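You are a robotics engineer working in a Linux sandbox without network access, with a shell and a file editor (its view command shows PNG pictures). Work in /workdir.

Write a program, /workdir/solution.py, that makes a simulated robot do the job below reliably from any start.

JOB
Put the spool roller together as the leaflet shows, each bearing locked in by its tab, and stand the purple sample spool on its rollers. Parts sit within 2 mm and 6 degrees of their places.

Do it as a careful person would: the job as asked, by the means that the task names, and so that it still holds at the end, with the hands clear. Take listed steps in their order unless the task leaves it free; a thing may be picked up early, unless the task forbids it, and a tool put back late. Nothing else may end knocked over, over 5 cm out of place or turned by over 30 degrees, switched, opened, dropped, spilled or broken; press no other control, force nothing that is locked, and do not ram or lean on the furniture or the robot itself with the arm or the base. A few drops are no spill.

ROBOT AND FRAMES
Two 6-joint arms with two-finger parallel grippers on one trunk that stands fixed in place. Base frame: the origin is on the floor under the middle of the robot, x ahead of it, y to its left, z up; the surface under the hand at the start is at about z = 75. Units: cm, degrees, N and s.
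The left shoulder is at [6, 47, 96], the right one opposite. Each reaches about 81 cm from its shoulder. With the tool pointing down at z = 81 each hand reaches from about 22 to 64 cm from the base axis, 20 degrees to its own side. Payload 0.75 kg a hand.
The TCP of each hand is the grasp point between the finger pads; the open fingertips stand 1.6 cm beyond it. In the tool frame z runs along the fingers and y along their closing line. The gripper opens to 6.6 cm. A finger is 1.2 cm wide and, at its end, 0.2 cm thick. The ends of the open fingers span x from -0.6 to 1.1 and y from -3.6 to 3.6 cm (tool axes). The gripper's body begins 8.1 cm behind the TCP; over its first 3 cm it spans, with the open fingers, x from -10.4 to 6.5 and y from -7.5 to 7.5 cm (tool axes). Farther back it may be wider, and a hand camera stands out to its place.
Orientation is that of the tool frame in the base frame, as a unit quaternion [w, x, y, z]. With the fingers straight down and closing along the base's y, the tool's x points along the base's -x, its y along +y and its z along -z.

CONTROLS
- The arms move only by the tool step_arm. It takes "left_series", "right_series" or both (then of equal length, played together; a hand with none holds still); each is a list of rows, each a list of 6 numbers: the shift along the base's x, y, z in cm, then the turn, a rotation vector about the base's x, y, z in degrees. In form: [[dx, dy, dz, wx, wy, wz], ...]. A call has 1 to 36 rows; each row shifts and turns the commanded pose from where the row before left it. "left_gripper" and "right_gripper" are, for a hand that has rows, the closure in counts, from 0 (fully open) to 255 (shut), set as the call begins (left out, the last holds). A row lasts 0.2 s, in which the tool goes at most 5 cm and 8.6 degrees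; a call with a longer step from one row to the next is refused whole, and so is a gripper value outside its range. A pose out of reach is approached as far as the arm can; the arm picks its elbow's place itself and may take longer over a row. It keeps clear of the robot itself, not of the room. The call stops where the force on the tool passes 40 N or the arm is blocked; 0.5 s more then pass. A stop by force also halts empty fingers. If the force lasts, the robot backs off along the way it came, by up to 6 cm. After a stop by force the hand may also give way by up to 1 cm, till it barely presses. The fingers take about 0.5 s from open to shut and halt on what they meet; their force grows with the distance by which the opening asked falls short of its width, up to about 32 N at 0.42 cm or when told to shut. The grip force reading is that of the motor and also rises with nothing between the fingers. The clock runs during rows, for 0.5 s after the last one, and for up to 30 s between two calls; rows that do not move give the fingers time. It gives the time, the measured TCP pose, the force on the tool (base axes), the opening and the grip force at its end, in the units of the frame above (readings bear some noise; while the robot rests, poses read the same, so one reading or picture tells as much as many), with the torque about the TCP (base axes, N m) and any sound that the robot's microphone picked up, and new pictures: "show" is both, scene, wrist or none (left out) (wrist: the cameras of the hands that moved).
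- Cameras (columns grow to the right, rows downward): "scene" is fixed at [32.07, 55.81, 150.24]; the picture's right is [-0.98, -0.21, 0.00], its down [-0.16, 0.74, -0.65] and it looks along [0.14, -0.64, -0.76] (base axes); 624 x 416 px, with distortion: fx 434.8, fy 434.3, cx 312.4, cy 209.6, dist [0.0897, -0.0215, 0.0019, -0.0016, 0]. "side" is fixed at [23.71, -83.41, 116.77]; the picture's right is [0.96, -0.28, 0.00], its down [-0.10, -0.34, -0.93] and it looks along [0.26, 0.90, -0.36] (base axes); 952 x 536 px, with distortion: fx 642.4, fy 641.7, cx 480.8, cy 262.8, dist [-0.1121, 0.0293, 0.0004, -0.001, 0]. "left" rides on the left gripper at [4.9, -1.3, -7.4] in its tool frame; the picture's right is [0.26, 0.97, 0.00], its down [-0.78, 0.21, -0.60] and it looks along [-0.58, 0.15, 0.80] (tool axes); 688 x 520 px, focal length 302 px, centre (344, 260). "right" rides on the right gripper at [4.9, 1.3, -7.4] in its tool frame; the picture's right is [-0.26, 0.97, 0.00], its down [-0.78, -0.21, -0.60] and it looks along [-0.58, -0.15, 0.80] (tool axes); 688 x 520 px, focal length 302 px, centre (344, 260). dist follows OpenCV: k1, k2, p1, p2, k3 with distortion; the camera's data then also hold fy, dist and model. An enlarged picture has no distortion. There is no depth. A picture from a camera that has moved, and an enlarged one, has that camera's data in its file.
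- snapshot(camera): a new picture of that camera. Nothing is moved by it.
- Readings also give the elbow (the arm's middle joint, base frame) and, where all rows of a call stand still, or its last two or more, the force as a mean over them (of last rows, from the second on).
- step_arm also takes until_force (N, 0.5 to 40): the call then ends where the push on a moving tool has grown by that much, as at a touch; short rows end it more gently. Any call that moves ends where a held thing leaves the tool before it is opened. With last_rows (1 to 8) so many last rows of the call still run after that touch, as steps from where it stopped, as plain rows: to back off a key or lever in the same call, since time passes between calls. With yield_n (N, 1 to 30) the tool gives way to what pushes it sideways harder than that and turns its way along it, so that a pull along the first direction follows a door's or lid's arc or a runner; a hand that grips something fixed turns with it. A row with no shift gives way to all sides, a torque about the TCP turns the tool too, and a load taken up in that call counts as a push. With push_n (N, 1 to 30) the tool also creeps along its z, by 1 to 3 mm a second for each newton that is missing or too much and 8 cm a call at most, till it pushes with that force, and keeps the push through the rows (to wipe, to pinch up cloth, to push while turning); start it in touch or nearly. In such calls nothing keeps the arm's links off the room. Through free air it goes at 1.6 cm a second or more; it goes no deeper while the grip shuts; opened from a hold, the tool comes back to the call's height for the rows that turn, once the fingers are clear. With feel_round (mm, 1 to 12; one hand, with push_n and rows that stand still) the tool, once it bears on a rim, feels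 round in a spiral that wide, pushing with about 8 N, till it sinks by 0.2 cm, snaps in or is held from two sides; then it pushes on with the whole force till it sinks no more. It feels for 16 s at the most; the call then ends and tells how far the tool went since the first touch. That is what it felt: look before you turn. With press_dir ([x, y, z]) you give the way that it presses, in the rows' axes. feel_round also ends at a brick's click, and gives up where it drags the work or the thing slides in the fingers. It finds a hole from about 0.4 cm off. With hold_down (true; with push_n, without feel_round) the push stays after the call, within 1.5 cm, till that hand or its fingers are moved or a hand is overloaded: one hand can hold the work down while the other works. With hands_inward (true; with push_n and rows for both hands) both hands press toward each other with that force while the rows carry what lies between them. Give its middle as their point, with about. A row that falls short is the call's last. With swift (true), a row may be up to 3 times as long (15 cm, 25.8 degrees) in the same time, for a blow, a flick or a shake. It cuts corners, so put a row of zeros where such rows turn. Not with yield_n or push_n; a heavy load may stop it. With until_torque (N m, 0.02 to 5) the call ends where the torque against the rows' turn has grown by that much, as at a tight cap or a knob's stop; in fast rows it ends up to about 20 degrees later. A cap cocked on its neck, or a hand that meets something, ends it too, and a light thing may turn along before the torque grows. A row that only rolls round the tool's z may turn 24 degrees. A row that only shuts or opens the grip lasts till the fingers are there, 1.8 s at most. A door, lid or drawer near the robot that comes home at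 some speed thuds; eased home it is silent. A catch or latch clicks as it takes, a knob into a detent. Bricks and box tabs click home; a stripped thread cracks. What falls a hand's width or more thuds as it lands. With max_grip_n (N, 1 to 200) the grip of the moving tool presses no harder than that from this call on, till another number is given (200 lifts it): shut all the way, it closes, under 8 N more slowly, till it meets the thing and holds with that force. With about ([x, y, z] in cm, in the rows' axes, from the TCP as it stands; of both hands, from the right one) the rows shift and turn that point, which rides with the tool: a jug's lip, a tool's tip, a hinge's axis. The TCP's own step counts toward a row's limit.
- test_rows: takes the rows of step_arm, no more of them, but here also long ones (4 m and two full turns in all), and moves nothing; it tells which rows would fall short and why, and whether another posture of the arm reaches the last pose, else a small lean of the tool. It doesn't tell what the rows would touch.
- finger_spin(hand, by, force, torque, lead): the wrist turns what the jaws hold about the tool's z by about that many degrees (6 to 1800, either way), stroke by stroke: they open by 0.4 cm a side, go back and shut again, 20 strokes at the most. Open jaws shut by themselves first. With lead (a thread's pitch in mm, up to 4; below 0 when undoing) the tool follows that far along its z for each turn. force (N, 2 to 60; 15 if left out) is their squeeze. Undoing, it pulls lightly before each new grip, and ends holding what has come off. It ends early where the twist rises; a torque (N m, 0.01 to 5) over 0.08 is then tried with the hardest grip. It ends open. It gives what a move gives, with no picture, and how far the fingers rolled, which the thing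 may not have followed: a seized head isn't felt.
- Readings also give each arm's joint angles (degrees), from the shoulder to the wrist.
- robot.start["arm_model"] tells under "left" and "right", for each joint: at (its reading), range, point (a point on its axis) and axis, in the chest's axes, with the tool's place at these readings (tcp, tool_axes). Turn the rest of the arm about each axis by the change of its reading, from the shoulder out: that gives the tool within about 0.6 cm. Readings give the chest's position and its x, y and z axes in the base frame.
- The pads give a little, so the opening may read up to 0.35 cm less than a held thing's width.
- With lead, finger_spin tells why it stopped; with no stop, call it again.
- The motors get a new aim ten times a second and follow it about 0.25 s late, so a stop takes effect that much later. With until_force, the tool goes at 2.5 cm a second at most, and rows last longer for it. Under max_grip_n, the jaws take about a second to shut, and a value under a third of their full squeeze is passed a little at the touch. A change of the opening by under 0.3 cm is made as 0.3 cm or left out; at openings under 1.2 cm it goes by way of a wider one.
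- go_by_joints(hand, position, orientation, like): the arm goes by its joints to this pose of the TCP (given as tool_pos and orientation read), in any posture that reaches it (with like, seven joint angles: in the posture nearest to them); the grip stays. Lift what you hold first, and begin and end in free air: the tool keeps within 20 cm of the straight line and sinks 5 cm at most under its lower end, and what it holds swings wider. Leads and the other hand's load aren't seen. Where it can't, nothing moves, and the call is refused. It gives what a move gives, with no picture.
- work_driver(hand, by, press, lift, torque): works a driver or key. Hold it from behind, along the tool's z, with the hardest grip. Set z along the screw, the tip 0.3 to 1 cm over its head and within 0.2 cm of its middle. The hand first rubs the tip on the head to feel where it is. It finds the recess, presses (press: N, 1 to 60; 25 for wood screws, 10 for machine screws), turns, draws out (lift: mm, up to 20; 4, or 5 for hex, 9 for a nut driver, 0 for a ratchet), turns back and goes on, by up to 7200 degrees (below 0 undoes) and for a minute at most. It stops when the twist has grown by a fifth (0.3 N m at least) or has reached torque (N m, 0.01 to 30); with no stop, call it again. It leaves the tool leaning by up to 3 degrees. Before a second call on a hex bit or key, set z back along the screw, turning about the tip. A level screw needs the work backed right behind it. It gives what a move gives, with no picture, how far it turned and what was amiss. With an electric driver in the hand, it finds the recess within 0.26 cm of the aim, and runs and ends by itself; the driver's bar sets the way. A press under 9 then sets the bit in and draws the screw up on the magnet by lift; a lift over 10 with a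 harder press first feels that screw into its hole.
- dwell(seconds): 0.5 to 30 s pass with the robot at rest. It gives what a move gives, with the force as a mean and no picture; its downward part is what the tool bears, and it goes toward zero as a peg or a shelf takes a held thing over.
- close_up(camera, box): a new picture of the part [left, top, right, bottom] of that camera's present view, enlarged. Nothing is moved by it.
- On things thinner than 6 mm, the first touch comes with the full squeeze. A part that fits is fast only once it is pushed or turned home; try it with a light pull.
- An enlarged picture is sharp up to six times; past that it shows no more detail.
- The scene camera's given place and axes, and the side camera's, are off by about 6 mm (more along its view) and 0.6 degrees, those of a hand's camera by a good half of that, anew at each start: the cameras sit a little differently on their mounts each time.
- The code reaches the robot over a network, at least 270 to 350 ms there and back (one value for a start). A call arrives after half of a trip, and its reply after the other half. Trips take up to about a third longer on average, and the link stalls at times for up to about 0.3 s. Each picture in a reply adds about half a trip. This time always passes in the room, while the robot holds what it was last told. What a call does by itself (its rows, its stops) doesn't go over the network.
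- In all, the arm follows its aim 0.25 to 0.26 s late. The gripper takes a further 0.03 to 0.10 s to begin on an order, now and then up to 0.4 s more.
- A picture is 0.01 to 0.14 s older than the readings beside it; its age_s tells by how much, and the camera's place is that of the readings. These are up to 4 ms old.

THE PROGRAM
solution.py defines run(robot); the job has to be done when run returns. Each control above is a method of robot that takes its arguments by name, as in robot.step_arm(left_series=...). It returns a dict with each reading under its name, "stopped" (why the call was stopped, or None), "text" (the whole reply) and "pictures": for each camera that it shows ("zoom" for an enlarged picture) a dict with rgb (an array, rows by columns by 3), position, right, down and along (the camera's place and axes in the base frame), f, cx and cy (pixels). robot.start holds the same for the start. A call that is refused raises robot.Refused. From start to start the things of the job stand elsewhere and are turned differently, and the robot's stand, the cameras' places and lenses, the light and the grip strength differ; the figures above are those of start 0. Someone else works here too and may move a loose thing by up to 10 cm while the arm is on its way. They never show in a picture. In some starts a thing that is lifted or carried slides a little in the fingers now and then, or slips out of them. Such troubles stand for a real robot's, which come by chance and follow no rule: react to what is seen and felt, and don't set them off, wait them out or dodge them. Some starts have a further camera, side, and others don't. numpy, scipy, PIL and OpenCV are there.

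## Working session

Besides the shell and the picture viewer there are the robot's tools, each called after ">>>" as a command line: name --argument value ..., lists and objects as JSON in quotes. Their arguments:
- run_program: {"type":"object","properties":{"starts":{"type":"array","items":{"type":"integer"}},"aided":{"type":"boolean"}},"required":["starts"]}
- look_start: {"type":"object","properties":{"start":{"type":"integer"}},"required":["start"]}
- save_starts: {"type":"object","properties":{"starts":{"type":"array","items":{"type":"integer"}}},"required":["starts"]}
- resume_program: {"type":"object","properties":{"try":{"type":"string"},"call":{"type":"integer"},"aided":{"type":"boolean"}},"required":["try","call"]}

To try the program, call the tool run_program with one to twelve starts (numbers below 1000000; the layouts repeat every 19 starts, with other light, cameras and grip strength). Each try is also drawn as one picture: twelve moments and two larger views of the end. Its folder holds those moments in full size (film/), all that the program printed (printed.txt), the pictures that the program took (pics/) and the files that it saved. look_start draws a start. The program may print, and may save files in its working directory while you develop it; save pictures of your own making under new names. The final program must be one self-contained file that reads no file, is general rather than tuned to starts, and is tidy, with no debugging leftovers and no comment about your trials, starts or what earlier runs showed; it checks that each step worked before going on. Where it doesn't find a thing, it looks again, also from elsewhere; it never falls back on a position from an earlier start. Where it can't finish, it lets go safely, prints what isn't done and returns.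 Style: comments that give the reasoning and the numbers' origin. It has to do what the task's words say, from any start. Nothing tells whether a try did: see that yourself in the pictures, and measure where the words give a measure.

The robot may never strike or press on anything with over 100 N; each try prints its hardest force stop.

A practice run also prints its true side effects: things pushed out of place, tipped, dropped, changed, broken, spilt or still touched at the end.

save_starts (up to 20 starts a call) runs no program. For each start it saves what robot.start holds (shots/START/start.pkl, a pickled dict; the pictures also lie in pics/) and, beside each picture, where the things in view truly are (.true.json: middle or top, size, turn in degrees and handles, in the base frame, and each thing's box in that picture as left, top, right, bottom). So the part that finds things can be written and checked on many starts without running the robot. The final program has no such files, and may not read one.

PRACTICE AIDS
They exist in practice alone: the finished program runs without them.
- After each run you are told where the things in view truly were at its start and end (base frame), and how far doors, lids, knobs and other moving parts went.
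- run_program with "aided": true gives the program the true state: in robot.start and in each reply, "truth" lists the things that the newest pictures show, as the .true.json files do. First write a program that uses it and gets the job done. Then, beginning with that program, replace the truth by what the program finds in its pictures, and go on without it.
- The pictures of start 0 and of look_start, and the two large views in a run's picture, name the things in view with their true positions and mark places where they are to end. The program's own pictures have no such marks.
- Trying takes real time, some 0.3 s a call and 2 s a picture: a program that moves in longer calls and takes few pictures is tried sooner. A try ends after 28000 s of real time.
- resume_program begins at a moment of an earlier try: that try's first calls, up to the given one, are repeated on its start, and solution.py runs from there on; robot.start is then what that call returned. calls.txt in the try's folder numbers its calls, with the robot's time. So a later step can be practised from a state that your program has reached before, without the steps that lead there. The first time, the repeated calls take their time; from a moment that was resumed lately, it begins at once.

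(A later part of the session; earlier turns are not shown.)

```bash
cd /workdir/dev; cat src/00* src/10* src/20* src/30*
```

```text
"""Put the spool roller together as the leaflet shows and stand the sample spool on it."""
import collections
import copy
import functools
import itertools
import math

import cv2
import numpy as np
from scipy.ndimage import gaussian_filter1d
from scipy.spatial import ConvexHull

X, Y, UP = np.eye(3)
RAD = math.pi / 180


def rot(vector):
    """The rotation matrix of a rotation vector in degrees."""
    return cv2.Rodrigues(np.asarray(vector, float) * RAD)[0]


def rotvec(R):
    return cv2.Rodrigues(np.ascontiguousarray(R))[0].ravel() / RAD


def pose(turn=(0, 0, 0), at=(0, 0, 0)):
    """A 4 x 4 pose from a rotation (matrix or vector) and a place."""
    T = np.eye(4)
    T[:3, :3] = turn if np.ndim(turn) == 2 else rot(turn)
    T[:3, 3] = at
    return T


def inv(T):
    return pose(T[:3, :3].T, -T[:3, :3].T @ T[:3, 3])


def carry(T, points):
    return np.asarray(points) @ T[:3, :3].T + T[:3, 3]


def nudge(T, step):
    """T shifted by step[:3] and turned in place by step[3:], both along the outer axes."""
    return pose(rot(step[3:]) @ T[:3, :3], T[:3, 3] + step[:3])


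def shifted(T, by):
    return pose(T[:3, :3], T[:3, 3] + by)


def back_off(T, by):
    return T @ pose(at=(0, 0, -by))


def about(pivot, turn, by=(0, 0, 0)):
    """The motion that turns about a point and then shifts."""
    return pose(turn, np.add(pivot, by)) @ pose(at=np.negative(pivot))


def heading(T):
    return math.atan2(T[1, 0], T[0, 0]) / RAD


def level(T, z):
    """T set upright at that height."""
    return pose((0, 0, heading(T)), (*T[:2, 3], z))


def apart(T, T0):
    """The nudge that takes T0 to T."""
    return np.concatenate([T[:3, 3] - T0[:3, 3], rotvec(T[:3, :3] @ T0[:3, :3].T)])


def unit(v):
    return v / (np.linalg.norm(v, axis=-1, keepdims=True) + 1e-12)


def norm(v):
    return float(np.linalg.norm(v))


def angle(a, b):
    return math.acos(np.clip(unit(a) @ unit(b), -1, 1)) / RAD


def spread(sigmas, T=None, pivot=None):
    """The covariance of a nudge of T, from deviations along and about the axes of pivot."""
    cov = np.diag(np.square(sigmas, dtype=float))
    if T is None:
        return cov
    pivot = T if pivot is None else pivot
    A = np.kron(np.eye(2), pivot[:3, :3])
    A[:3, 3:] = np.cross(pivot[:3, :3].T, T[:3, 3] - pivot[:3, 3]).T * RAD
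    return A @ cov @ A.T


def blurred(info, cov):
    """What is left of an information matrix once an error of covariance cov is added."""
    return info - info @ np.linalg.solve(info + np.linalg.inv(cov), info)


def fuse(expected, cov, seen, info):
    """Weigh a pose seen against one expected; gives the result and their misfit in deviations."""
    miss = apart(seen, expected)
    step = np.linalg.solve(np.linalg.inv(cov) + info, info @ miss)
    return nudge(expected, step), math.sqrt(max(0.0, miss @ blurred(info, cov) @ miss))


AXES = {'x': (1, 2, 0), 'y': (2, 0, 1), 'z': (0, 1, 2)}


def lift(axis, flat, height):
    """Points in space from points in the plane across an axis."""
    points = np.zeros((len(flat), 3))
    a, b, c = AXES[axis]
    points[:, a], points[:, b], points[:, c] = flat[:, 0], flat[:, 1], height
    return points


def polygon(centre, radius, corners):
    turn = (np.arange(corners) + 0.5) * 2 * np.pi / corners
    return np.c_[np.cos(turn), np.sin(turn)] * radius + centre


def hull(points):
    """The planes (normal, distance) of the convex body round these points."""
    return np.unique(np.round(ConvexHull(points).equations * [1, 1, 1, -1], 6) + 0.0, axis=0)


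def drum(axis, centre, radius, start, end):
    flat = polygon(centre, radius, 48 if radius > 3 else 24)
    return hull(np.vstack([lift(axis, flat, start), lift(axis, flat, end)]))


class Shape:
    """A body of convex pieces, each less an optional convex cut, with points along its edges."""

    face = None

    def __init__(self, spacing):
        self.spacing = spacing
        self.pieces, self.drums, self.lines = [], [], []

    def line(self, a, b, drawn=False):
        a, b = np.array(a, float), np.array(b, float)
        n = max(1, round(norm(b - a) / self.spacing))
        self.lines.append((a + np.outer((np.arange(n) + 0.5) / n, b - a),
                           np.tile(unit(b - a), (n, 1)), np.full(n, drawn)))

    def circle(self, axis, centre, radius, height, drawn=False):
        rim = polygon(0, 1, max(12, round(2 * np.pi * radius / self.spacing)))
        self.lines.append((lift(axis, rim * radius + centre, height),
                           lift(axis, rim[:, ::-1] * [-1, 1], 0), np.full(len(rim), drawn)))

    def loft(self, bottom, top, cut=None, edges=True):
        self.pieces.append((hull(np.vstack([bottom, top])), cut))
        for i in range(len(top) if edges else 0):
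            self.line(bottom[i - 1], bottom[i])
            self.line(top[i - 1], top[i])
            self.line(bottom[i], top[i])

    def prism(self, axis, corners, start, end, **options):
        corners = np.array(corners, float)
        self.loft(lift(axis, corners, start), lift(axis, corners, end), **options)

    def box(self, x0, x1, y0, y1, z0, z1, **options):
        self.prism('z', [(x0, y0), (x1, y0), (x1, y1), (x0, y1)], z0, z1, **options)

    def cylinder(self, axis, centre, radius, start, end, cut=None, rims=True):
        self.pieces.append((drum(axis, centre, radius, start, end), cut))
        for height in (start, end) if rims else ():
            self.circle(axis, centre, radius, height)
        n = max(2, round(abs(end - start) / self.spacing))
        self.drums.append((axis, np.array(centre, float), radius,
                           start + (np.arange(n) + 0.5) / n * (end - start)))

    def done(self):
        """Keep the points on real edges: a small ring round those is not half full, nor all."""
        points, tangents, drawn = map(np.concatenate, zip(*self.lines))
        a = unit(np.cross(tangents, np.eye(3)[np.abs(tangents).argmin(1)]))
        ring = polygon(0, 1, 16)
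        ring = a[:, None] * ring[:, :1] + np.cross(tangents, a)[:, None] * ring[:, 1:]
        solid = self.distance(points[:, None] + 0.03 * ring) < 1e-6
        count = solid.sum(1)
        keep = drawn | ((count > 0) & (count <= 6)) | ((count >= 10) & (count <= 14))
        first = np.unique(np.round(points / 0.02).astype(int), axis=0, return_index=True)[1]
        keep &= np.isin(np.arange(len(points)), first)
        self.points, self.tangents = points[keep], tangents[keep]
        self.outward = unit((ring * ~solid[..., None]).sum(1)[keep])
        self.skin = np.vstack([self.points] + [
            lift(axis, polygon(centre, radius, 12), height)
            for axis, centre, radius, heights in self.drums for height in heights[::4]])
        self.low, self.high = self.skin.min(0), self.skin.max(0)
        self.centre = (self.low + self.high) / 2
        self.radius = np.linalg.norm(self.skin - self.centre, axis=1).max()
        return self

    def distance(self, points):
        """How far points lie outside the body; too little off corners, which errs safe."""
        nearest = np.full(points.shape[:-1], np.inf)
        for planes, cut in self.pieces:
            d = (points @ planes[:, :3].T - planes[:, 3]).max(-1)
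            if cut is not None:
                d = np.maximum(d, -(points @ cut[:, :3].T - cut[:, 3]).max(-1))
            nearest = np.minimum(nearest, d)
        return nearest

    def nearest(self, points, far):
        """The least distance of these points, if it is under far."""
        near = points[((points > self.low - far) & (points < self.high + far)).all(1)]
        return min(far, self.distance(near).min()) if len(near) else far

    def edges(self, eye):
        """Points, tangents and outward ways of all edges, with the round sides seen from eye."""
        found = [(self.points, self.tangents, self.outward)]
        for axis, centre, radius, heights in self.drums:
            x, y = eye[list(AXES[axis][:2])] - centre
            for side in (-1, 1):
                turn = math.atan2(y, x) + side * math.acos(radius / max(radius, math.hypot(x, y)))
                way = np.tile([math.cos(turn), math.sin(turn)], (len(heights), 1))
                found.append((lift(axis, centre + radius * way, heights),
                              lift(axis, 0 * way, 1), lift(axis, way, 0)))
        return map(np.concatenate, zip(*found))

    def hides(self, eye, points):
        """Which of the sight lines from eye to points pass through the body."""
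        rays = (points - eye).astype(np.float32)
        along = np.clip(rays @ (self.centre - eye) / (rays * rays).sum(1), 0, 1)
        near = np.linalg.norm(eye + along[:, None] * rays - self.centre, axis=1) < self.radius + 0.3
        hidden = np.zeros(len(points), bool)

        def span(planes, rays):
            slope = planes[:, :3].astype(np.float32) @ rays.T + np.float32(1e-12)
            t = (planes[:, 3] - planes[:, :3] @ eye).astype(np.float32)[:, None] / slope
            return np.where(slope < 0, t, 0).max(0), np.where(slope > 0, t, 1).min(0).clip(max=1)

        for planes, cut in self.pieces:
            left = np.flatnonzero(near & ~hidden)
            if not len(left):
                break
            enter, leave = span(planes, rays[left])
            hit = enter < leave
            if cut is not None and hit.any():
                cut_enter, cut_leave = span(cut, rays[left[hit]])
                hit[hit] = (cut_enter > enter[hit]) | (cut_leave < leave[hit])
            hidden[left[hit]] = True
        return hidden


class Group:
    """Several (shape, pose) as one rigid shape, to be fitted to a picture together."""

    face = None

    def __init__(self, members):
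        self.members = members
        skin = np.vstack([carry(T, shape.skin) for shape, T in members])
        self.centre = (skin.min(0) + skin.max(0)) / 2
        self.radius = np.linalg.norm(skin - self.centre, axis=1).max()

    def edges(self, eye):
        found = []
        for shape, T in self.members:
            points, tangents, outward = shape.edges(carry(inv(T), eye))
            found.append((carry(T, points), tangents @ T[:3, :3].T, outward @ T[:3, :3].T))
        return map(np.concatenate, zip(*found))

    def hides(self, eye, points):
        return np.any([shape.hides(carry(inv(T), eye), carry(inv(T), points)) for shape, T in self.members], axis=0)


def clearance(bodies, others, far=1.0):
    """The least gap between two lists of (shape, pose) and to the table, if it is under far."""
    for shape, T in bodies:
        middle = carry(T, shape.centre)
        if middle[2] - shape.radius < TABLE + far:
            far = min(far, (shape.skin @ T[2, :3]).min() + T[2, 3] - TABLE)
        for other, U in others:
            if far > 0 and norm(carry(U, other.centre) - middle) < shape.radius + other.radius + far:
                between = inv(U) @ T
                far = other.nearest(carry(between, shape.skin), far)
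                far = shape.nearest(carry(inv(between), other.skin), far)
    return far


TABLE, TRAY_FLOOR = 75.0, 75.4
SEAT_X, SEAT_Z = 3.0, 3.4
SLOT_Y, SLOT_FLOOR, BASE_TOP = 3.65, 0.4, 1.3
HOLE_X = -5.64


def frame_shape():
    """Origin under the middle of the plate; x along it, y toward the housings, z up."""
    s = Shape(0.25)
    t = 0.567
    s.box(-5.2, 5.2, -t, t, 0, 1.4)
    for m in (-1, 1):
        c, seat = m * SEAT_X, (SEAT_Z, m * SEAT_X)
        pocket = drum('y', seat, 1.12, t - 0.72, 3)
        for k, end in ((m, m * 5.2), (-m, 0)):
            s.prism('y', [(1.4, end), (5, end), (5, c + k * 0.587), (4.8, c + k * 0.417),
                          (1.4, c + k * 0.417)], -t, t, cut=pocket)
            s.box(c + k * 1.525, c + k * 1.9, t, 1.189, 2.8, 4.98)
            s.box(c + k * 1.213, c + k * 1.525, 0.93, 1.189, 2.8, 4.98)
            s.line((c + k * 0.934, t, 2.8), (c + k * 0.934, 1.937, 2.8))
        s.box(c - 0.417, c + 0.417, -t, t, 1.4, 2.98, cut=pocket)
        s.box(c - 1.9, c + 1.9, t, 1.937, 1.9, 2.8, cut=drum('y', seat, 1.11, t - 0.01, 3))
        for radius, y in ((1.12, t), (1.12, t - 0.72), (1.11, 1.937)):
            s.circle('y', seat, radius, y)
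    return s.done()


def tab_shape():
    """Origin under the middle of the blade; x along its width, z up to the rounded head."""
    s = Shape(0.15)
    s.box(-1.5, 1.5, -0.15, 0.15, 0, 2.4)
    r = 0.1
    low, high = np.array([-1.1, -0.6, 2.4]) + r, np.array([1.1, 0.6, 3.6]) - r
    for axis, (a, b, c) in AXES.items():
        grown = np.eye(3)[c] * r
        s.box(*np.c_[low - grown, high + grown].ravel(), edges=False)
        for centre in itertools.product((low[a], high[a]), (low[b], high[b])):
            s.cylinder(axis, centre, r, low[c], high[c], rims=False)
    return s.done()


def bearing_shape():
    """A 608 bearing about the y axis, with the rims of its red seal."""
    s = Shape(0.15)
    s.face = Y
    s.cylinder('y', (0, 0), 1.1, -0.35, 0.35, cut=drum('y', (0, 0), 0.4, -1, 1))
    for y, radius in itertools.product((-0.35, 0.35), (0.4, 0.6, 0.925)):
        s.circle('y', (0, 0), radius, y, drawn=True)
    return s.done()


def roller_shape():
    """Body, flanges and stubs about the y axis."""
    s = Shape(0.2)
    s.cylinder('y', (0, 0), 0.9, -2.7, 2.7)
    for m in (-1, 1):
        s.cylinder('y', (0, 0), 1.3, m * 2.7, m * 3.0)
        s.cylinder('y', (0, 0), 0.39, m * 3.0, m * 4.15)
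    return s.done()


def guide_shape():
    """Origin under the post; the ring's axis lies along x."""
    s = Shape(0.15)
    s.box(-0.5, 0.5, -0.6, 0.6, 0, 2.9)
    s.cylinder('x', (0, 3.6), 1.0, -0.5, 0.5, cut=drum('x', (0, 3.6), 0.45, -1, 1))
    for x in (-0.5, 0.5):
        s.circle('x', (0, 3.6), 0.45, x)
    return s.done()


def base_shape():
    """Origin under the middle; the slots run along x, and the square hole lies at -x."""
    s = Shape(0.3)
    s.box(-6.6, 6.6, -6.5, 6.5, 0, SLOT_FLOOR, edges=False)
    for m in (-1, 1):
        for y0, y1 in ((0.62, 3.03), (4.27, 6.5)):
            s.box(-6.6, 6.6, m * y0, m * y1, 0, BASE_TOP, edges=False)
        for k in (-1, 1):
            s.box(k * 5.24, k * 6.6, m * 3.03, m * 4.27, 0, BASE_TOP, edges=False)
            s.line((k * 5.24, m * 3.03, BASE_TOP), (k * 5.24, m * 4.27, BASE_TOP))
            s.line((-5.24, m * (SLOT_Y + k * 0.62), BASE_TOP), (5.24, m * (SLOT_Y + k * 0.62), BASE_TOP))
        s.box(m * 6.6, HOLE_X + m * 0.52, -0.62, 0.62, 0, BASE_TOP, edges=False)
        s.line((HOLE_X - 0.52, m * 0.62, BASE_TOP), (HOLE_X + 0.52, m * 0.62, BASE_TOP))
        s.line((HOLE_X + m * 0.52, -0.62, BASE_TOP), (HOLE_X + m * 0.52, 0.62, BASE_TOP))
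        for z in (0, BASE_TOP):
            s.line((m * 6.6, -5.9, z), (m * 6.6, 5.9, z), drawn=True)
            s.line((-6, m * 6.5, z), (6, m * 6.5, z), drawn=True)
    return s.done()


def spool_shape():
    """Flanges and wound filament about the y axis."""
    s = Shape(0.5)
    hub = drum('y', (0, 0), 2.7, -4, 4)
    s.cylinder('y', (0, 0), 5.7, -2.21, 2.21, cut=hub)
    for m in (-1, 1):
        s.cylinder('y', (0, 0), 6.6, m * 2.21, m * 2.5, cut=hub)
        s.circle('y', (0, 0), 2.7, m * 2.5)
    return s.done()


def rails_shape(inner, outer, half_length, height):
    """Two low rails along y, on which a round part lies."""
    s = Shape(0.25)
    for m in (-1, 1):
        s.box(m * inner, m * outer, -half_length, half_length, 0, height)
    return s.done()


def holder_shape(half_x, half_y, wall, height):
    """A low wall round the place of a part on a tray."""
    s = Shape(0.25)
    for m in (-1, 1):
        s.box(-half_x - wall, half_x + wall, m * half_y, m * (half_y + wall), 0, height)
        s.box(m * half_x, m * (half_x + wall), -half_y, half_y, 0, height)
    return s.done()


# Cross-sections of a finger in the tool's axes, from the tip back: z, x from and to, y from and to.
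# Its inner face leans, so the tip touches first.
FINGER = [(1.6, -0.145, 0.85, 0, 0.155), (-2.5, -1.65, 1.64, 0.4, 2.0),
          (-3.6, -2.6, 2.6, 0.5, 3.1), (-8.1, -2.7, 2.7, 0.9, 3.6)]


def finger_sections(side, gap=0.0):
    return [np.array([(x1, y0, z), (x0, y0, z), (x0, y1, z), (x1, y1, z)]) * [1, side, 1] + [0, side * gap / 2, 0]
            for z, x0, x1, y0, y1 in FINGER]


def finger_shape(side):
    s = Shape(0.2)
    sections = finger_sections(side)
    s.loft(*sections[:2])
    s.spacing = 1.0
    s.loft(np.vstack(sections[1:3]), sections[3], edges=False)
    for i, k in itertools.product(range(4), (2, 3)):
        s.line(sections[k][i], sections[k][i - 1], drawn=True)
        s.line(sections[k][i], sections[k - 1][i], drawn=True)
    return s.done()


def fingertips_shape(gap):
    """The ends of both fingers, whose straight edges show where the camera sits."""
    s = Shape(0.15)
    for side in (-1, 1):
        tip, middle = finger_sections(side, gap)[:2]
        s.loft(tip, middle, edges=False)
        for i in range(4):
            s.line(tip[i - 1], tip[i], drawn=True)
            s.line(tip[i], tip[i] + 0.7 * (middle[i] - tip[i]), drawn=True)
    return s.done()


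def palm_shape():
    """The gripper's body, its camera and the wrist."""
    s = Shape(0.8)
    s.box(-2.4, 2.4, -7.6, 7.6, -10.4, -7.7)
    s.box(2.4, 6.6, -2.5, 2.5, -9.9, -7.1)
    s.box(-10.8, 3, -2.7, 2.7, -14.4, -9.9)
    s.box(-4, 4, -4, 4, -24, -14.4)
    return s.done()


def block(*bounds):
    s = Shape(2.0)
    s.box(*bounds)
    return s.done()


def tray_shape():
    s = holder_shape(9.5, 16.0, 0.5, 0.9)
    s.box(-10, 10, -16.5, 16.5, -0.4, 0, edges=False)
    return s


FINGERS = {side: finger_shape(side) for side in (-1, 1)}
PALM = palm_shape()
FOREARM_BODY = block(-3, 3, -3, 3, 0, 30)
STAND = block(0, 12.5, -60, 60, 76, 92)
CLUTTER = block(20, 24, -60, 60, TABLE, 100)



UPPER_ARM, FOREARM, HAND = 30.594, 30.0, 20.0
ELBOW_BEND = 11.31
DOWN = np.diag([-1.0, 1.0, -1.0])
OPEN, PAD_X = 6.6, 0.35
PAD = np.array([PAD_X, 0, 1.2])
VIEW, FOCAL = np.array([688, 520]), 302.3
STIFFNESS = np.array([43, 265, 227, 78, 37, 10.4]) * 100 * RAD
DEAD_BAND = np.array([0.2, 0.72, 0.43, 0.1, 0.1, 0.3])
WEIGHT = np.array([[0, 0, 0, 0], [1.0, 0.46, 0.09, 0], [0, 0.62, 0, 0], [0, 0, 0.63, 0], [0, 0, 0.52, 0], [0, 0, 0, -0.23]])


class Stopped(Exception):
    """A move ended early."""


def play(orders, gap=None):
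    """Send joint aims, a row each, to one arm or to both: orders is {arm: aims}."""
    rows = {arm: arm.rows(aims) for arm, aims in orders.items()}
    grips = {} if gap is None else {arm.name + '_gripper': round(255 * (1 - min(gap, OPEN) / OPEN)) for arm in orders}
    first = next(iter(orders))
    for i in range(0, len(rows[first]), 36):
        reply = first.robot.step_arm(**{arm.name + '_series': rows[arm][i:i + 36] for arm in orders}, **grips)
        for arm, aims in orders.items():
            arm.read(reply)
            arm.aim = aims[:i + 36][-1]
        if reply['stopped']:
            for arm in orders:
                arm.take_aim()
            raise Stopped(reply['stopped'])


class Arm:
    """One arm, moved in true poses: its readings are corrected by what its camera has seen."""

    def __init__(self, robot, name):
        self.robot, self.name = robot, name
        self.side = 1 if name == 'left' else -1
        self.shoulder = np.array([6.0, 47.0 * self.side, 96.0])
        self.signs = np.array([-self.side, 1, 1, -self.side, 1, -self.side])
        self.read(robot.start)
        self.aim = self.q.copy()
        self.sag, self.empty_sag = np.zeros(6), np.zeros(6)
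        self.held, self.hold, self.grasp = None, None, None
        self.drawn_mount = inv(self.read_pose) @ camera_pose(robot.start['pictures'][name])
        self.set_errors(np.zeros(18))

    def set_errors(self, errors):
        """Offsets of the six joints, of the arm's foot (a nudge) and of the camera on its mount."""
        self.errors = errors
        self.foot = nudge(pose(at=self.shoulder), errors[6:12]) @ pose(at=-self.shoulder)
        self.mount = nudge(self.drawn_mount, errors[12:])

    def links(self, q):
        """The tool's pose by the drawing, with each joint's axis and a point on it."""
        a = q * self.signs
        turned = rot((0, 0, a[0]))
        forearm = turned @ rot((0, a[1] + a[2], 0))
        rolled = forearm @ rot((0, 0, a[3]))
        R = rolled @ rot((0, a[4], 0)) @ rot((0, 0, a[5]))
        elbow = self.shoulder + UPPER_ARM * (turned @ rot((0, a[1] + ELBOW_BEND, 0)))[:, 2]
        wrist = elbow + FOREARM * forearm[:, 2]
        axes = np.array([UP, turned[:, 1], turned[:, 1], forearm[:, 2], rolled[:, 1], R[:, 2]])
        points = np.array([self.shoulder, self.shoulder, elbow, wrist, wrist, wrist])
        return pose(R, wrist + HAND * R[:, 2]), axes * self.signs[:, None], points

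    def solve(self, T, least_bend=0.0):
        """The joint angles (elbow up) of a pose by the drawing; the arm stretches out if too far."""
        x, y, z = T[:3, 3] - HAND * T[:3, 2] - self.shoulder
        cos = (x * x + y * y + z * z - UPPER_ARM ** 2 - FOREARM ** 2) / (2 * UPPER_ARM * FOREARM)
        bend = max(least_bend * RAD, math.acos(min(1.0, max(-1.0, cos))))
        heading = math.atan2(y, x)
        rise = math.atan2(math.hypot(x, y), z) - math.atan2(
            FOREARM * math.sin(bend), UPPER_ARM + FOREARM * math.cos(bend))
        M = (rot((0, 0, heading / RAD)) @ rot((0, (rise + bend) / RAD, 0))).T @ T[:3, :3]
        q = np.array([heading, rise, bend, math.atan2(M[1, 2], M[0, 2]),
                      math.acos(min(1.0, max(-1.0, M[2, 2]))), math.atan2(M[2, 1], -M[2, 0])])
        return q / RAD * self.signs + [0, -ELBOW_BEND, ELBOW_BEND, 0, 0, 0]

    def tool_at(self, q):
        return self.foot @ self.links(q + self.errors[:6])[0]

    def joints_for(self, T):
        return self.solve(inv(self.foot) @ T, 15) - self.errors[:6]

    def room(self, T):
        """By how many degrees the joints keep inside their working ranges at this pose."""
        q = self.joints_for(T)
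        stretch = norm(T[:3, 3] - HAND * T[:3, 2] - carry(self.foot, self.shoulder))
        return min(np.min(q - [-60, -60, 0, -110, 18, -168]), np.min([130, 67, 160, 110, 121, 168] - q),
                   6 * (59.8 - stretch))

    @property
    def tool(self):
        return self.tool_at(self.q)

    def read(self, reply):
        w, *v = reply[self.name + '_orientation']
        turn = unit(np.array(v)) * 2 * math.atan2(norm(v), w) / RAD
        self.read_pose = pose(turn, reply[self.name + '_tool_pos'])
        self.q = self.solve(self.read_pose)
        self.gap = reply[self.name + '_finger_gap']
        self.force = np.array(reply[self.name + '_contact_force'])
        self.reply = reply

    def rows(self, aims):
        poses = [self.links(q)[0] for q in [self.aim, *aims]]
        return [apart(b, a).tolist() for a, b in zip(poses, poses[1:])]

    def take_aim(self):
        """Give the arm its own pose as its aim, so that the aim is known again."""
        self.aim = self.q.copy()
        self.read(self.robot.go_by_joints(hand=self.name, position=list(self.reply[self.name + '_tool_pos']),
                                          orientation=list(self.reply[self.name + '_orientation'])))

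    def droop(self, q):
        """How far the aims must lead the joints to carry the arm's weight."""
        T, axes, points = self.links(q)
        levers = np.array([unit(points[2] - points[1]), unit(points[3] - points[2]), T[:3, 2], T[:3, 0]])
        return self.sag + (axes * (WEIGHT @ np.cross(levers, UP))).sum(1)

    def pressing(self, T, force, rows=3):
        """Aims that lead to T and beyond it by as much as makes the soft joints push with that force."""
        q = self.joints_for(T)
        _, axes, points = self.links(q)
        bend = np.cross(axes, carry(T, PAD) - points) @ force / STIFFNESS
        goal = q + self.droop(q) + bend + DEAD_BAND * np.clip((q - self.q) / 0.1 + bend / DEAD_BAND, -1, 1)
        return [self.aim + (goal - self.aim) * (i + 1) / rows for i in range(rows)] + [goal]

    def press(self, force):
        play({self: self.pressing(self.tool, force)})

    def follow(self, path, speed=2.5, rest=2, learn=0.25, gap=None):
        """Move through joint angles in free air, at most speed cm a row, and learn the sag."""
        aims, before, last = [], self.q, self.aim
        for q in path:
            way = np.clip((q - before) / 0.1, -1, 1)
            goal = q + self.droop(q) + DEAD_BAND * way
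            step = apart(self.links(goal)[0], self.links(last)[0])
            n = math.ceil(max(norm(step[:3]) / speed, np.abs(goal - last).max() / (2.4 * speed),
                              norm(step[3:]) / 6.5, 1e-6))
            aims += [last + (goal - last) * (i + 1) / n for i in range(n)]
            start, before, last = before, q, goal
        play({self: aims + [last] * rest}, gap)
        slack = self.aim - self.q - self.droop(self.q)
        moved = np.abs(self.q - start) > 0.12
        expected = np.where(moved, DEAD_BAND * np.sign(self.q - start), np.clip(slack, -DEAD_BAND, DEAD_BAND))
        self.sag += (slack - expected) * learn

    def line(self, T, start=None):
        """Joint angles along the straight way to T."""
        start = self.tool if start is None else start
        step = apart(T, start)
        n = math.ceil(max(norm(step[:3]) / 2.0, norm(step[3:]) / 5, 1e-6))
        return [self.joints_for(nudge(start, step * (i + 1) / n)) for i in range(n)]

    def move(self, T, **options):
        self.follow(self.line(T), **options)

    def glide(self, *poses, speed=0.25):
        """Move slowly through these poses, on a way where the tool may touch something."""
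        path = [q for a, b in zip((self.tool, *poses), poses) for q in self.line(b, a)]
        self.follow(path, speed, rest=1, learn=0)

    def settle(self, T, point=PAD):
        """Correct until a point of the tool is where it would be at T; the joints scatter by 1 mm."""
        for _ in range(3):
            if norm((carry(self.tool, point) - carry(T, point)) * [1, 1, 0.6]) < 0.1:
                break
            self.follow([self.joints_for(T)], rest=1)

    def grip(self, gap):
        play({self: [self.aim] * 4}, gap)

    def take_up(self, thing, grasp, hold):
        """Note that the hand has a thing, at the pose hold in the tool's axes."""
        self.held, self.grasp, self.hold, self.empty_sag = thing, grasp, hold, self.sag.copy()

    def put_off(self):
        """Note that the hand bears its thing no more."""
        self.held.T, self.held, self.sag = self.tool @ self.hold, None, self.empty_sag

    def fingers(self, T=None, gap=None):
        """The fingers as (shape, pose), with the tool at T."""
        T, gap = self.tool if T is None else T, self.gap if gap is None else gap
        return [(shape, T @ pose(at=(0, side * gap / 2, 0))) for side, shape in FINGERS.items()]

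    def bulk(self, T):
        """The gripper's body and the forearm as (shape, pose), with the tool at T."""
        _, axes, points = self.links(self.joints_for(T) + self.errors[:6])
        along = unit(points[3] - points[2])
        forearm = self.foot @ pose(np.array([np.cross(axes[2], along), axes[2], along]).T, points[2])
        return [(PALM, T), (FOREARM_BODY, forearm)]

    def load(self, T):
        return [(self.held.shape, T @ self.hold)] if self.held else []

    def body(self, T, gap):
        return self.fingers(T, gap) + self.bulk(T) + self.load(T)

    def picture(self, point=None, radius=None):
        """A picture of the whole view, or an enlarged one of that radius round a point."""
        if point is None:
            reply = self.robot.snapshot(camera=self.name)
        else:
            x, y, z = carry(inv(self.tool @ self.mount), point)
            z = max(z, 1.0)
            half = VIEW / 2 * np.clip(radius * FOCAL / z / (VIEW[1] / 2), 1 / 6, 1)
            middle = np.clip(VIEW / 2 + np.array([x, y]) * FOCAL / z, half, VIEW - half)
            reply = self.robot.close_up(camera=self.name, box=[round(v) for v in (*(middle - half), *(middle + half))])
        raw, = reply['pictures'].values()
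        # The arm creeps a little between calls; the camera's given place tells how far.
        self.q = self.solve(camera_pose(raw) @ inv(self.drawn_mount))
        return Picture(raw, self.tool @ self.mount, self.fingers() + self.load(self.tool))

cat: 'src/00*': No such file or directory
```

```bash
cd /workdir/dev; cat src/40* src/50* src/60*
```

```text
LOOSE = spread([0.5, 0.5, 0.4, 6, 6, 6])


def camera_pose(raw):
    return pose(rotvec(np.array([raw['right'], raw['down'], raw['along']], float).T), raw['position'])


class View:
    """What a hand camera sees from a pose; f and centre are those of the picture, in pixels."""

    def __init__(self, camera, f=FOCAL, centre=VIEW / 2):
        self.camera, self.f, self.centre = camera, f, centre

    def project(self, points):
        p = carry(inv(self.camera), points)
        return p[..., :2] / np.maximum(p[..., 2:], 0.1) * self.f + self.centre

    def rays(self, pixels):
        flat = (np.asarray(pixels) - self.centre) / self.f
        return np.concatenate([flat, np.ones(flat.shape[:-1] + (1,))], -1) @ self.camera[:3, :3].T

    def on_level(self, pixels, z):
        rays = self.rays(pixels)
        return self.camera[:3, 3] + rays * (z - self.camera[2, 3]) / np.minimum(rays[..., 2:], -1e-3)

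    def scale(self, point):
        """Pixels a centimetre at that place."""
        return self.f / max(1.0, (point - self.camera[:3, 3]) @ self.camera[:3, 2])

    def hidden(self, points, others):
        hidden = np.zeros(len(points), bool)
        for shape, T in others:
            back = inv(T)
            hidden |= shape.hides(carry(back, self.camera[:3, 3]), carry(back, points))
        return hidden

    def outline(self, shape, T, others=(), most=2000):
        """The edge points in view, their pixels and the edges' normals in the picture."""
        points, tangents, outward = (a[::1 + len(a) // most] for a in shape.edges(carry(inv(T), self.camera[:3, 3])))
        outside, ahead, points = (carry(T, p) for p in (points + 0.03 * outward, points + 1e-3 * tangents, points))
        pixels = self.project(points)
        along = self.project(ahead) - pixels
        # An edge that points at the camera has no direction to speak of.
        seen = np.linalg.norm(along, axis=1) > 0.25e-3 * self.scale(carry(T, shape.centre))
        seen &= (pixels > 3).all(1) & (pixels < VIEW - 4).all(1)
        seen[seen] = ~self.hidden(outside[seen], [(shape, T), *others])
        return points[seen], pixels[seen], unit(along[seen])[:, ::-1] * [-1, 1]

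    def in_view(self, shape, T, others):
        """The share of the shape's outline that is in the picture and not hidden by others."""
        points, _, outward = shape.edges(carry(inv(T), self.camera[:3, 3]))
        points = carry(T, (points + 0.03 * outward)[::3])
        points = points[~self.hidden(points, [(shape, T)])]
        pixels = self.project(points)
        share = np.mean((pixels > 3).all(1) & (pixels < VIEW - 4).all(1) & ~self.hidden(points, others))
        if shape.face is None:
            return share
        # Seen edge on, a bearing is a mirror between two lines; its face shows well from 25 degrees on.
        return share * min(1.0, abs(T[:3, :3] @ shape.face @ unit(T[:3, 3] - self.camera[:3, 3])) / 0.42)


class Picture(View):
    """A hand camera's picture, with the camera's true pose and the fingers in front of it."""

    def __init__(self, raw, camera, fingers):
        super().__init__(camera, raw['f'], np.array([raw['cx'], raw['cy']]))
        self.rgb, self.fingers = raw['rgb'], fingers
        # The root evens out the contrast of edges on dark and on bright things.
        self.image = np.sqrt(self.rgb.astype(np.float32) + 4)

    def steps(self, pixels, normals, reach):
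        """Places and strengths of the colour steps along each normal, within reach pixels."""
        offsets = np.arange(-reach, reach + 1.0)
        lines = pixels[:, None] + offsets[:, None] * normals[:, None] - 0.5
        along = (normals[:, ::-1] * [1, -1])[:, None]
        profile = sum(cv2.remap(self.image, (lines + k * along).astype(np.float32), None, cv2.INTER_LINEAR,
                                borderMode=cv2.BORDER_REPLICATE) for k in (-1.7, 0, 1.7)) / 3
        slope = np.linalg.norm(gaussian_filter1d(profile, 1.0, axis=1, order=1, mode='nearest'), axis=2)
        left, middle, right = slope[:, :-2], slope[:, 1:-1], slope[:, 2:]
        exact = 0.5 * (left - right) / np.minimum(left - 2 * middle + right, -1e-6)
        peak = (middle > left) & (middle >= right) & (middle > 0.07)
        return offsets[1:-1] + np.clip(exact, -0.5, 0.5), np.minimum(middle, 0.8) * peak

    def fit(self, shape, T, cov, others=(), reach=10.0):
        """Lay the shape's edges on the picture's, with T and cov as what is known beforehand.

        Gives the pose, what the picture tells of it (an information matrix) and the share of
        the edge points that lie on an edge.
        """
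        known, prior = T, np.linalg.inv(cov)
        info, share = np.zeros((6, 6)), 0.0
        for width in np.geomspace(reach, 1.2, 2 + round(2.5 * math.log(reach))):
            points, pixels, normals = self.outline(shape, T, others)
            if len(points) < 12:
                return T, np.zeros((6, 6)), 0.0
            p = carry(inv(self.camera), points)
            pull = np.c_[normals, -(normals * p[:, :2]).sum(1) / p[:, 2]] * self.f / p[:, 2:]
            pull = pull @ self.camera[:3, :3].T
            J = np.c_[pull, np.cross(points - T[:3, 3], pull) * RAD]
            places, strengths = self.steps(pixels, normals, int(2.5 * width) + 3)
            off, step, rows = apart(T, known), np.zeros(6), np.arange(len(J))
            for _ in range(5):
                weights = strengths * np.exp(-0.5 * ((places - (J @ step)[:, None]) / width) ** 2)
                best = weights.argmax(1)
                weight, place = weights[rows, best] / width ** 2, places[rows, best]
                info = J.T @ (J * weight[:, None])
                step = np.linalg.solve(info + prior, J.T @ (weight * place) - prior @ off)
            T = nudge(T, step)
            share = np.mean((np.abs(place - J @ step) < 1.5) & (strengths[rows, best] > 0.1))
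        return T, info, share

    @functools.lru_cache(8)
    def maps(self, kind, shrink):
        """How well the picture shows an edge in each of eight directions, and the kind's colour."""
        small = cv2.resize(self.image, None, fx=shrink, fy=shrink, interpolation=cv2.INTER_AREA)
        dx, dy = (cv2.Sobel(small, cv2.CV_32F, a, 1 - a) / 8 for a in (1, 0))
        maps = []
        for turn in np.arange(8) * np.pi / 8:
            across = np.linalg.norm(dx * math.cos(turn) + dy * math.sin(turn), axis=2)
            along = np.linalg.norm(dx * math.sin(turn) - dy * math.cos(turn), axis=2)
            edge = np.clip((across - 1.2 * along) / 0.35, 0, 1)
            maps.append(cv2.blur(cv2.dilate(edge, np.ones((3, 3))), (3, 3)) - 0.5 * cv2.blur(edge, (15, 15)))
        maps.append(cv2.resize(self.colour(kind), small.shape[1::-1], interpolation=cv2.INTER_AREA))
        return np.array(maps, np.float32)

    @functools.lru_cache(8)
    def colour(self, kind):
        """Where the picture has the colour of this kind of part, from 0 to 1."""
        smooth = cv2.blur(self.rgb, (3, 3))
        hue, saturation, value = cv2.split(cv2.cvtColor(smooth, cv2.COLOR_RGB2HSV_FULL).astype(np.float32))
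        if kind.colour == 'black':
            return np.float32(value < 0.55 * np.percentile(value, 85))
        if kind.colour == 'white':
            # The bench and the trays are yellowish, whatever the camera's colour cast.
            blue, bright = (smooth[..., 2] + 12.0) / (smooth[..., 1] + 12.0), value > 0.5 * np.percentile(value, 85)
            return np.float32(np.clip((blue - np.median(blue[bright])) / 0.05, 0, 1) * bright * (saturation < 90))
        if kind.colour == 'red':
            # A seal is so dark in the shade that only a lead of red over equal green and blue is left.
            red, green, blue = cv2.split(smooth.astype(np.float32))
            return np.clip((red - green - 1.5 * np.abs(green - blue) - 1) / (0.35 * red + 4), 0, 1)
        low, high = kind.colour
        return np.float32(((hue * 360 / 256 - low) % 360 < high - low) & (saturation > 110) & (value > 20))

    def spots(self, kind, T, others=()):
        """The pixels at which a part at T must show its colour."""
        points = carry(T, kind.spots)
        pixels = self.project(points[~self.hidden(points, [*others] + [(kind.shape, T)] * kind.painted)])
        return pixels[((pixels > 0) & (pixels < VIEW - 1)).all(1)]

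    def coloured(self, kind, T, others=(), unseen=0.0):
        x, y = self.spots(kind, T, others).astype(int).T
        return self.colour(kind)[y, x].mean() if len(x) > 2 else unseen

    def search(self, kind, poses, reach, others=()):
        """These poses with scores, each shifted by up to reach cm to where edges and colour agree."""
        shape = kind.shape
        scale = self.scale(carry(poses[0], shape.centre))
        shrink = min(1.0, 1.25 ** round(math.log(kind.detail / scale, 1.25)))
        maps = self.maps(kind, shrink)
        r = math.ceil(reach * scale * shrink)
        limit = np.array(maps.shape[:0:-1]) - 1
        windows = np.lib.stride_tricks.sliding_window_view(np.pad(maps, ((0, 0), (r, r), (r, r))),
                                                           (2 * r + 1, 2 * r + 1), axis=(1, 2))
        found = []
        for T in poses:
            _, pixels, normals = self.outline(shape, T, others, 250)
            spots = self.spots(kind, T, others)
            if len(pixels) < 25:
                continue
            ways = np.round(np.arctan2(normals[:, 1], normals[:, 0]) / (np.pi / 8)).astype(int) % 8
            (x, y), (u, v) = (np.clip(p * shrink, 0, limit).astype(int).T for p in (pixels, spots))
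            score = windows[ways, y, x].sum(0) / (len(x) + 8) + 0.5 * windows[8, v, u].sum(0) / (len(u) + 1)
            shift = (np.array(np.unravel_index(score.argmax(), score.shape)[::-1]) - r) / shrink
            middle = carry(T, shape.centre)
            found.append((score.max(), shifted(T, self.on_level(self.project(middle) + shift, middle[2]) - middle)))
        return sorted(found, key=lambda f: -f[0])

    def candidates(self, kind, floor):
        """Likely places of such a part on the floor: where its colour gathers."""
        height = floor + kind.height / 2
        scale = self.scale(self.on_level(self.centre, height))
        amount = cv2.GaussianBlur(self.colour(kind), (0, 0), min(25.0, 0.25 * kind.shape.radius * scale))
        places = []
        for _ in range(120):
            y, x = np.unravel_index(amount.argmax(), amount.shape)
            if amount[y, x] < kind.least_colour:
                break
            place = self.on_level(np.array([x, y]), height)
            cv2.circle(amount, (int(x), int(y)), max(3, int(0.9 * kind.shape.radius * self.scale(place))), 0, -1)
            places.append(place)
        return places

    def best_fit(self, kind, starts, cov, others):
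        """The best fit from several poses. The size of a thing tells its distance only to about 1 %."""
        shape, fits = kind.shape, []
        for T in starts:
            width = np.clip(0.3 * self.scale(carry(T, shape.centre)), 4, 14)
            fits.append(self.fit(shape, T, cov, others, reach=width))
        T, info, share = max(fits, key=lambda fit: fit[2] + 0.3 * self.coloured(kind, fit[0], others))
        sight = np.r_[carry(T, shape.centre) - self.camera[:3, 3], 0, 0, 0]
        return T, blurred(info, spread([0.01] * 3 + [0.1] * 3) + np.outer(sight, sight) * 0.01 ** 2), share

    def match(self, kind, poses, reach, others, tries=4):
        """Search round these poses and fit the best few."""
        found = [T for _, T in self.search(kind, poses, reach, self.fingers)[:tries]]
        return self.best_fit(kind, found + poses[:1], LOOSE, others)

    def shows(self, kind, T, share, others, view):
        """Whether a fit is to be believed: by its edges, its colour and how much of the part is in view."""
        return (share >= SURE and self.in_view(kind.shape, T, others) >= view
                and self.coloured(kind, T, others) >= (0.25 if kind.painted else 0.5))


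class Kind:
    """A kind of part: its shape, its colour and the ways in which it can rest on a floor."""

    def __init__(self, name, shape, rests, colour, detail, spots=None, least_colour=0.3):
        self.name, self.shape, self.colour, self.detail = name, shape, colour, detail
        self.least_colour, self.height = least_colour, shape.high[2] - shape.low[2]
        # The colour shows at spots on the surface or, if the part is all of that colour, throughout.
        self.painted = spots is not None
        grid = np.random.default_rng(0).uniform(shape.low, shape.high, (1000, 3))
        self.spots = spots if self.painted else grid[shape.distance(grid) < -0.05][:60]
        self.rests = []
        for turn, period in rests:
            points = carry(pose(turn), shape.skin)
            self.rests.append((pose(turn, -np.r_[(rot(turn) @ shape.centre)[:2], points[:, 2].min()]), period))

    def settled(self, T, floor):
        """The pose nearest to T in which the part rests on that floor."""
        up = T[:3, :3] @ min((rest[2, :3] for rest, _ in self.rests), key=lambda up: angle(up, T[2, :3]))
        T = about(carry(T, self.shape.centre), unit(np.cross(up, UP)) * angle(up, UP)) @ T
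        return shifted(T, UP * (floor - carry(T, self.shape.points)[:, 2].min()))

    def poses(self, place, step=12, rests=None):
        return [pose((0, 0, yaw), place) @ rest for rest, period in self.rests[:rests] for yaw in np.arange(0, period, step)]


FRAME = Kind('frame', frame_shape(), [((0, 0, 0), 360), ((90, 0, 0), 360), ((-90, 0, 0), 360)], (4, 32), 7)
ROLLER = Kind('roller', roller_shape(), [((0, 0, 0), 180)], 'white', 9)
BEARING = Kind('bearing', bearing_shape(), [((0, 0, 0), 180), ((90, 0, 0), 1)], 'red', 18,
               np.vstack([lift('y', polygon(0, 0.76, 16), y) for y in (-0.36, 0.36)]), 0.04)
TAB = Kind('tab', tab_shape(), [((79.3, 0, 0), 360), ((0, 0, 0), 180), ((180, 0, 0), 180)], (205, 245), 12)
GUIDE = Kind('guide', guide_shape(), [((0, 0, 0), 180), ((0, 90, 0), 360), ((84, 0, 0), 360)], (100, 155), 12)
SPOOL = Kind('spool', spool_shape(), [((0, 0, 0), 180), ((90, 0, 0), 1)], (255, 305), 5,
             np.vstack([lift('y', polygon(0, 5.75, 24), y) for y in (-1.4, 0, 1.4)]))
BASE = Kind('base', base_shape(), [((0, 0, 0), 360)], 'black', 6)
FRAME_HOLDER = holder_shape(5.25, 0.6, 0.3, 0.8)
TRAY, TRAY_Y = tray_shape(), 13.02
SURE = 0.7
PARTS = {FRAME: 2, SPOOL: 1, BASE: 1, TAB: 4, GUIDE: 1, ROLLER: 2, BEARING: 4}
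# What is fixed on a tray: (shape, x, y), from the holder of its frame, with y toward the tray's middle.
ON_BOTH = [(FRAME_HOLDER, 0, 0), (TRAY, 0, TRAY_Y), (rails_shape(0.85, 1.25, 3.5, 0.25), 6.2, 9.02),
           *[(holder_shape(0.8, 0.37, 0.3, 0.35), x, 6.02) for x in (0, -5)],
           *[(holder_shape(1.53, 0.18, 0.3, 0.8), x, 10.82) for x in (0, -5.5)]]
FIXTURES = [[(shape, pose(at=(x * side, y, 0))) for shape, x, y in ON_BOTH + [own]]
            for side, own in ((1, (holder_shape(0.57, 0.68, 0.28, 0.67), 0, 21.02)),
                              (-1, (rails_shape(2.35, 2.85, 3.0, 0.5), 0, 21.82)))]


def grasp_pose(point, closing, ahead, depth):
    """The tool's pose with the middle of its pads on point and its tips depth beyond that."""
    R = np.array([np.cross(closing, ahead), closing, ahead]).T
    return pose(R, point - R @ (PAD_X, 0, 1.6 - depth))


Grasp = collections.namedtuple('Grasp', 'pose width gap cost')


def fan(point, closing, width, depth, leans, cost=0.0, slacks=(0.9, 0.5), ahead=-UP, flipped=0.0):
    """Grasps on one pair of faces that lean about the closing line, the camera on either side."""
    return [Grasp(grasp_pose(np.array(point), m * closing, rot(closing * lean) @ ahead, depth), width, width + slack,
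                  cost + 1.5 * i + flipped * (m < 0))
            for lean in leans for m in (1, -1) for i, slack in enumerate(slacks)]


GRASPS = {
    BASE: fan((0, 0, 1.0), Y, 6.06, 0.3, (0, -15, 15), 0, [0.54]) + fan((0, 0, 1.15), Y, 6.06, 0.25, (-30, 30, -42, 42), 0, [0.54]),
    FRAME: fan((0, 0, 4.4), Y, 1.13, 0.55, [0], 0, [1.2]) + fan((0, 0, 4.75), Y, 1.13, 0.45, (-12, 12), 0.5, [1.2])
    + [g for x in (-1.45, 1.45) for g in fan((x, 0.31, 4.5), Y, 1.76, 0.6, (-35, -20, 20, 35), 1.5, [1.2])]
    + [g for x in (-4.3, 4.3) for g in fan((x, 0, 4.7), X, 1.78, 0.35, (-45, 45), 6, [0.4])],
    ROLLER: fan((0, 0, 0), X, 1.8, 0.45, (0, 12, 24, 36)),
    BEARING: fan((0, 0.4, 0), X, 2.2, 0.35, (-25, -32), flipped=5) + fan((0, 0.4, 0), X, 2.2, 0.25, (-45, -55), 2)
    + fan((0, 0, 0.5), Y, 0.7, 0.3, [0], 1),
    TAB: fan((0, 0, 3.1), X, 2.2, 0.35, (0, 15)) + fan((0, 0, 3.25), X, 2.2, 0.25, (30, 40, 50, 60))
    + fan((0, 0, 3.35), X, 2.2, 0.25, (75, 90, 105, 120)) + fan((0, 0, 3.0), Y, 1.2, 0.4, (0, 15, 30), 0.3)
    + [g for lean in (-35, -20, 0, 20, 35) for g in fan((0.3 * np.sign(lean), 0.17 + 0.5 * abs(math.sin(lean * RAD)), 3.0), UP, 1.2, 0, [lean], 2, [1.0], -Y)],
    GUIDE: fan((0, 0, 3.75), X, 1.0, 0.6, (0, 15, 30, 45)) + fan((0, 0, 3.6), Y, 2.0, 0.35, (0, 15, 30, 45), 1),
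    SPOOL: fan((0, 0, 5.4), Y, 5.0, 0.9, (0, 15, 30, 42), 0, [1.6]),
}
FLIPS = [np.eye(4), pose((0, 0, 180))]
SPINS = [pose((0, spin, 0)) @ flip for spin in range(-180, 180, 12) for flip in FLIPS]
TURNS = {BASE: FLIPS[:1], FRAME: FLIPS[:1], ROLLER: SPINS, BEARING: SPINS, TAB: FLIPS, GUIDE: FLIPS, SPOOL: FLIPS}


class Thing:
    """A part at pose T. Once it is built in, seat is its pose on the base."""

    def __init__(self, kind, T):
        self.kind, self.shape, self.T, self.seat = kind, kind.shape, T, None

    @property
    def centre(self):
        return carry(self.T, self.shape.centre)


def joined(kind, members):
    """Several (shape, pose) as a kind of their own, to be sought by the colour of kind."""
    group = copy.copy(kind)
    group.shape = Group(members)
    group.spots = np.vstack([np.zeros((0, 3))] + [carry(T, kind.spots) for shape, T in members if shape is kind.shape])
    return group


ERROR_SIGMAS = np.array([1.5, 1, 1, 2.5, 2.5, 2, 0.6, 0.6, 1.0, 0.4, 0.4, 0.4, 0.25, 0.25, 0.3, 0.4, 0.4, 0.4])


def swing(axes, points, place):
    """The nudges, as columns, that a degree about each of these axes gives to a thing at place."""
    return np.vstack([np.cross(axes, place - points).T * RAD, np.transpose(axes)])


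class Calibration:
    """Finds both arms' errors from many views of things that stand still (least squares)."""

    def __init__(self, arms):
        self.arms = arms
        self.marks, self.views = [], []

    def add_mark(self, T):
        """A thing whose height and tilt are known, as it rests on a floor."""
        self.marks.append([T, T])
        return len(self.marks) - 1

    def add_view(self, arm, mark, camera, T, info, slack):
        """Note a fit; mark None stands for the arm's own fingers, which belong at its tool."""
        back = np.kron(np.eye(2), camera[:3, :3])
        self.views.append((arm, arm.q.copy(), mark, inv(camera) @ T, back.T @ blurred(info, slack) @ back))

    def solve(self):
        """Gives each view's misfit, in deviations."""
        sigmas = np.r_[ERROR_SIGMAS, ERROR_SIGMAS, [9, 9, 0.03, 0.4, 0.4, 20] * len(self.marks)]
        for _ in range(4):
            off = np.concatenate([arm.errors for arm in self.arms] + [apart(*mark) for mark in self.marks])
            A, b, misfits = np.diag(sigmas ** -2.0), -off / sigmas ** 2, []
            for arm, q, mark, seen, info in self.views:
                tool, axes, points = arm.links(q + arm.errors[:6])
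                tool = arm.foot @ tool
                camera = tool @ arm.mount
                T, J = camera @ seen, np.zeros((6, len(sigmas)))
                mine = J[:, 18 * self.arms.index(arm):]
                mine[:3, 12:15] = tool[:3, :3]
                mine[:, 15:18] = swing(tool[:3, :3].T, camera[:3, 3], T[:3, 3])
                if mark is not None:
                    mine[:, :6] = swing(axes, points, T[:3, 3])
                    mine[:3, 6:9] = np.eye(3)
                    mine[:, 9:12] = swing(np.eye(3), arm.shoulder, T[:3, 3])
                    J[:, 36 + 6 * mark:42 + 6 * mark] = -np.eye(6)
                miss = apart(T, tool if mark is None else self.marks[mark][0])
                turn = np.kron(np.eye(2), camera[:3, :3])
                weight = turn @ info @ turn.T
                misfits.append(math.sqrt(max(0, miss @ weight @ miss) / 6))
                weight = weight / (1 + (misfits[-1] / 2) ** 2)
                A += J.T @ weight @ J
                b -= J.T @ weight @ miss
            step = np.linalg.solve(A, b)
            for i, arm in enumerate(self.arms):
                arm.set_errors(arm.errors + step[18 * i:18 * i + 18])
            for mark, move in zip(self.marks, step[36:].reshape(-1, 6)):
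                mark[0] = nudge(mark[0], move)
        return np.array(misfits)
```

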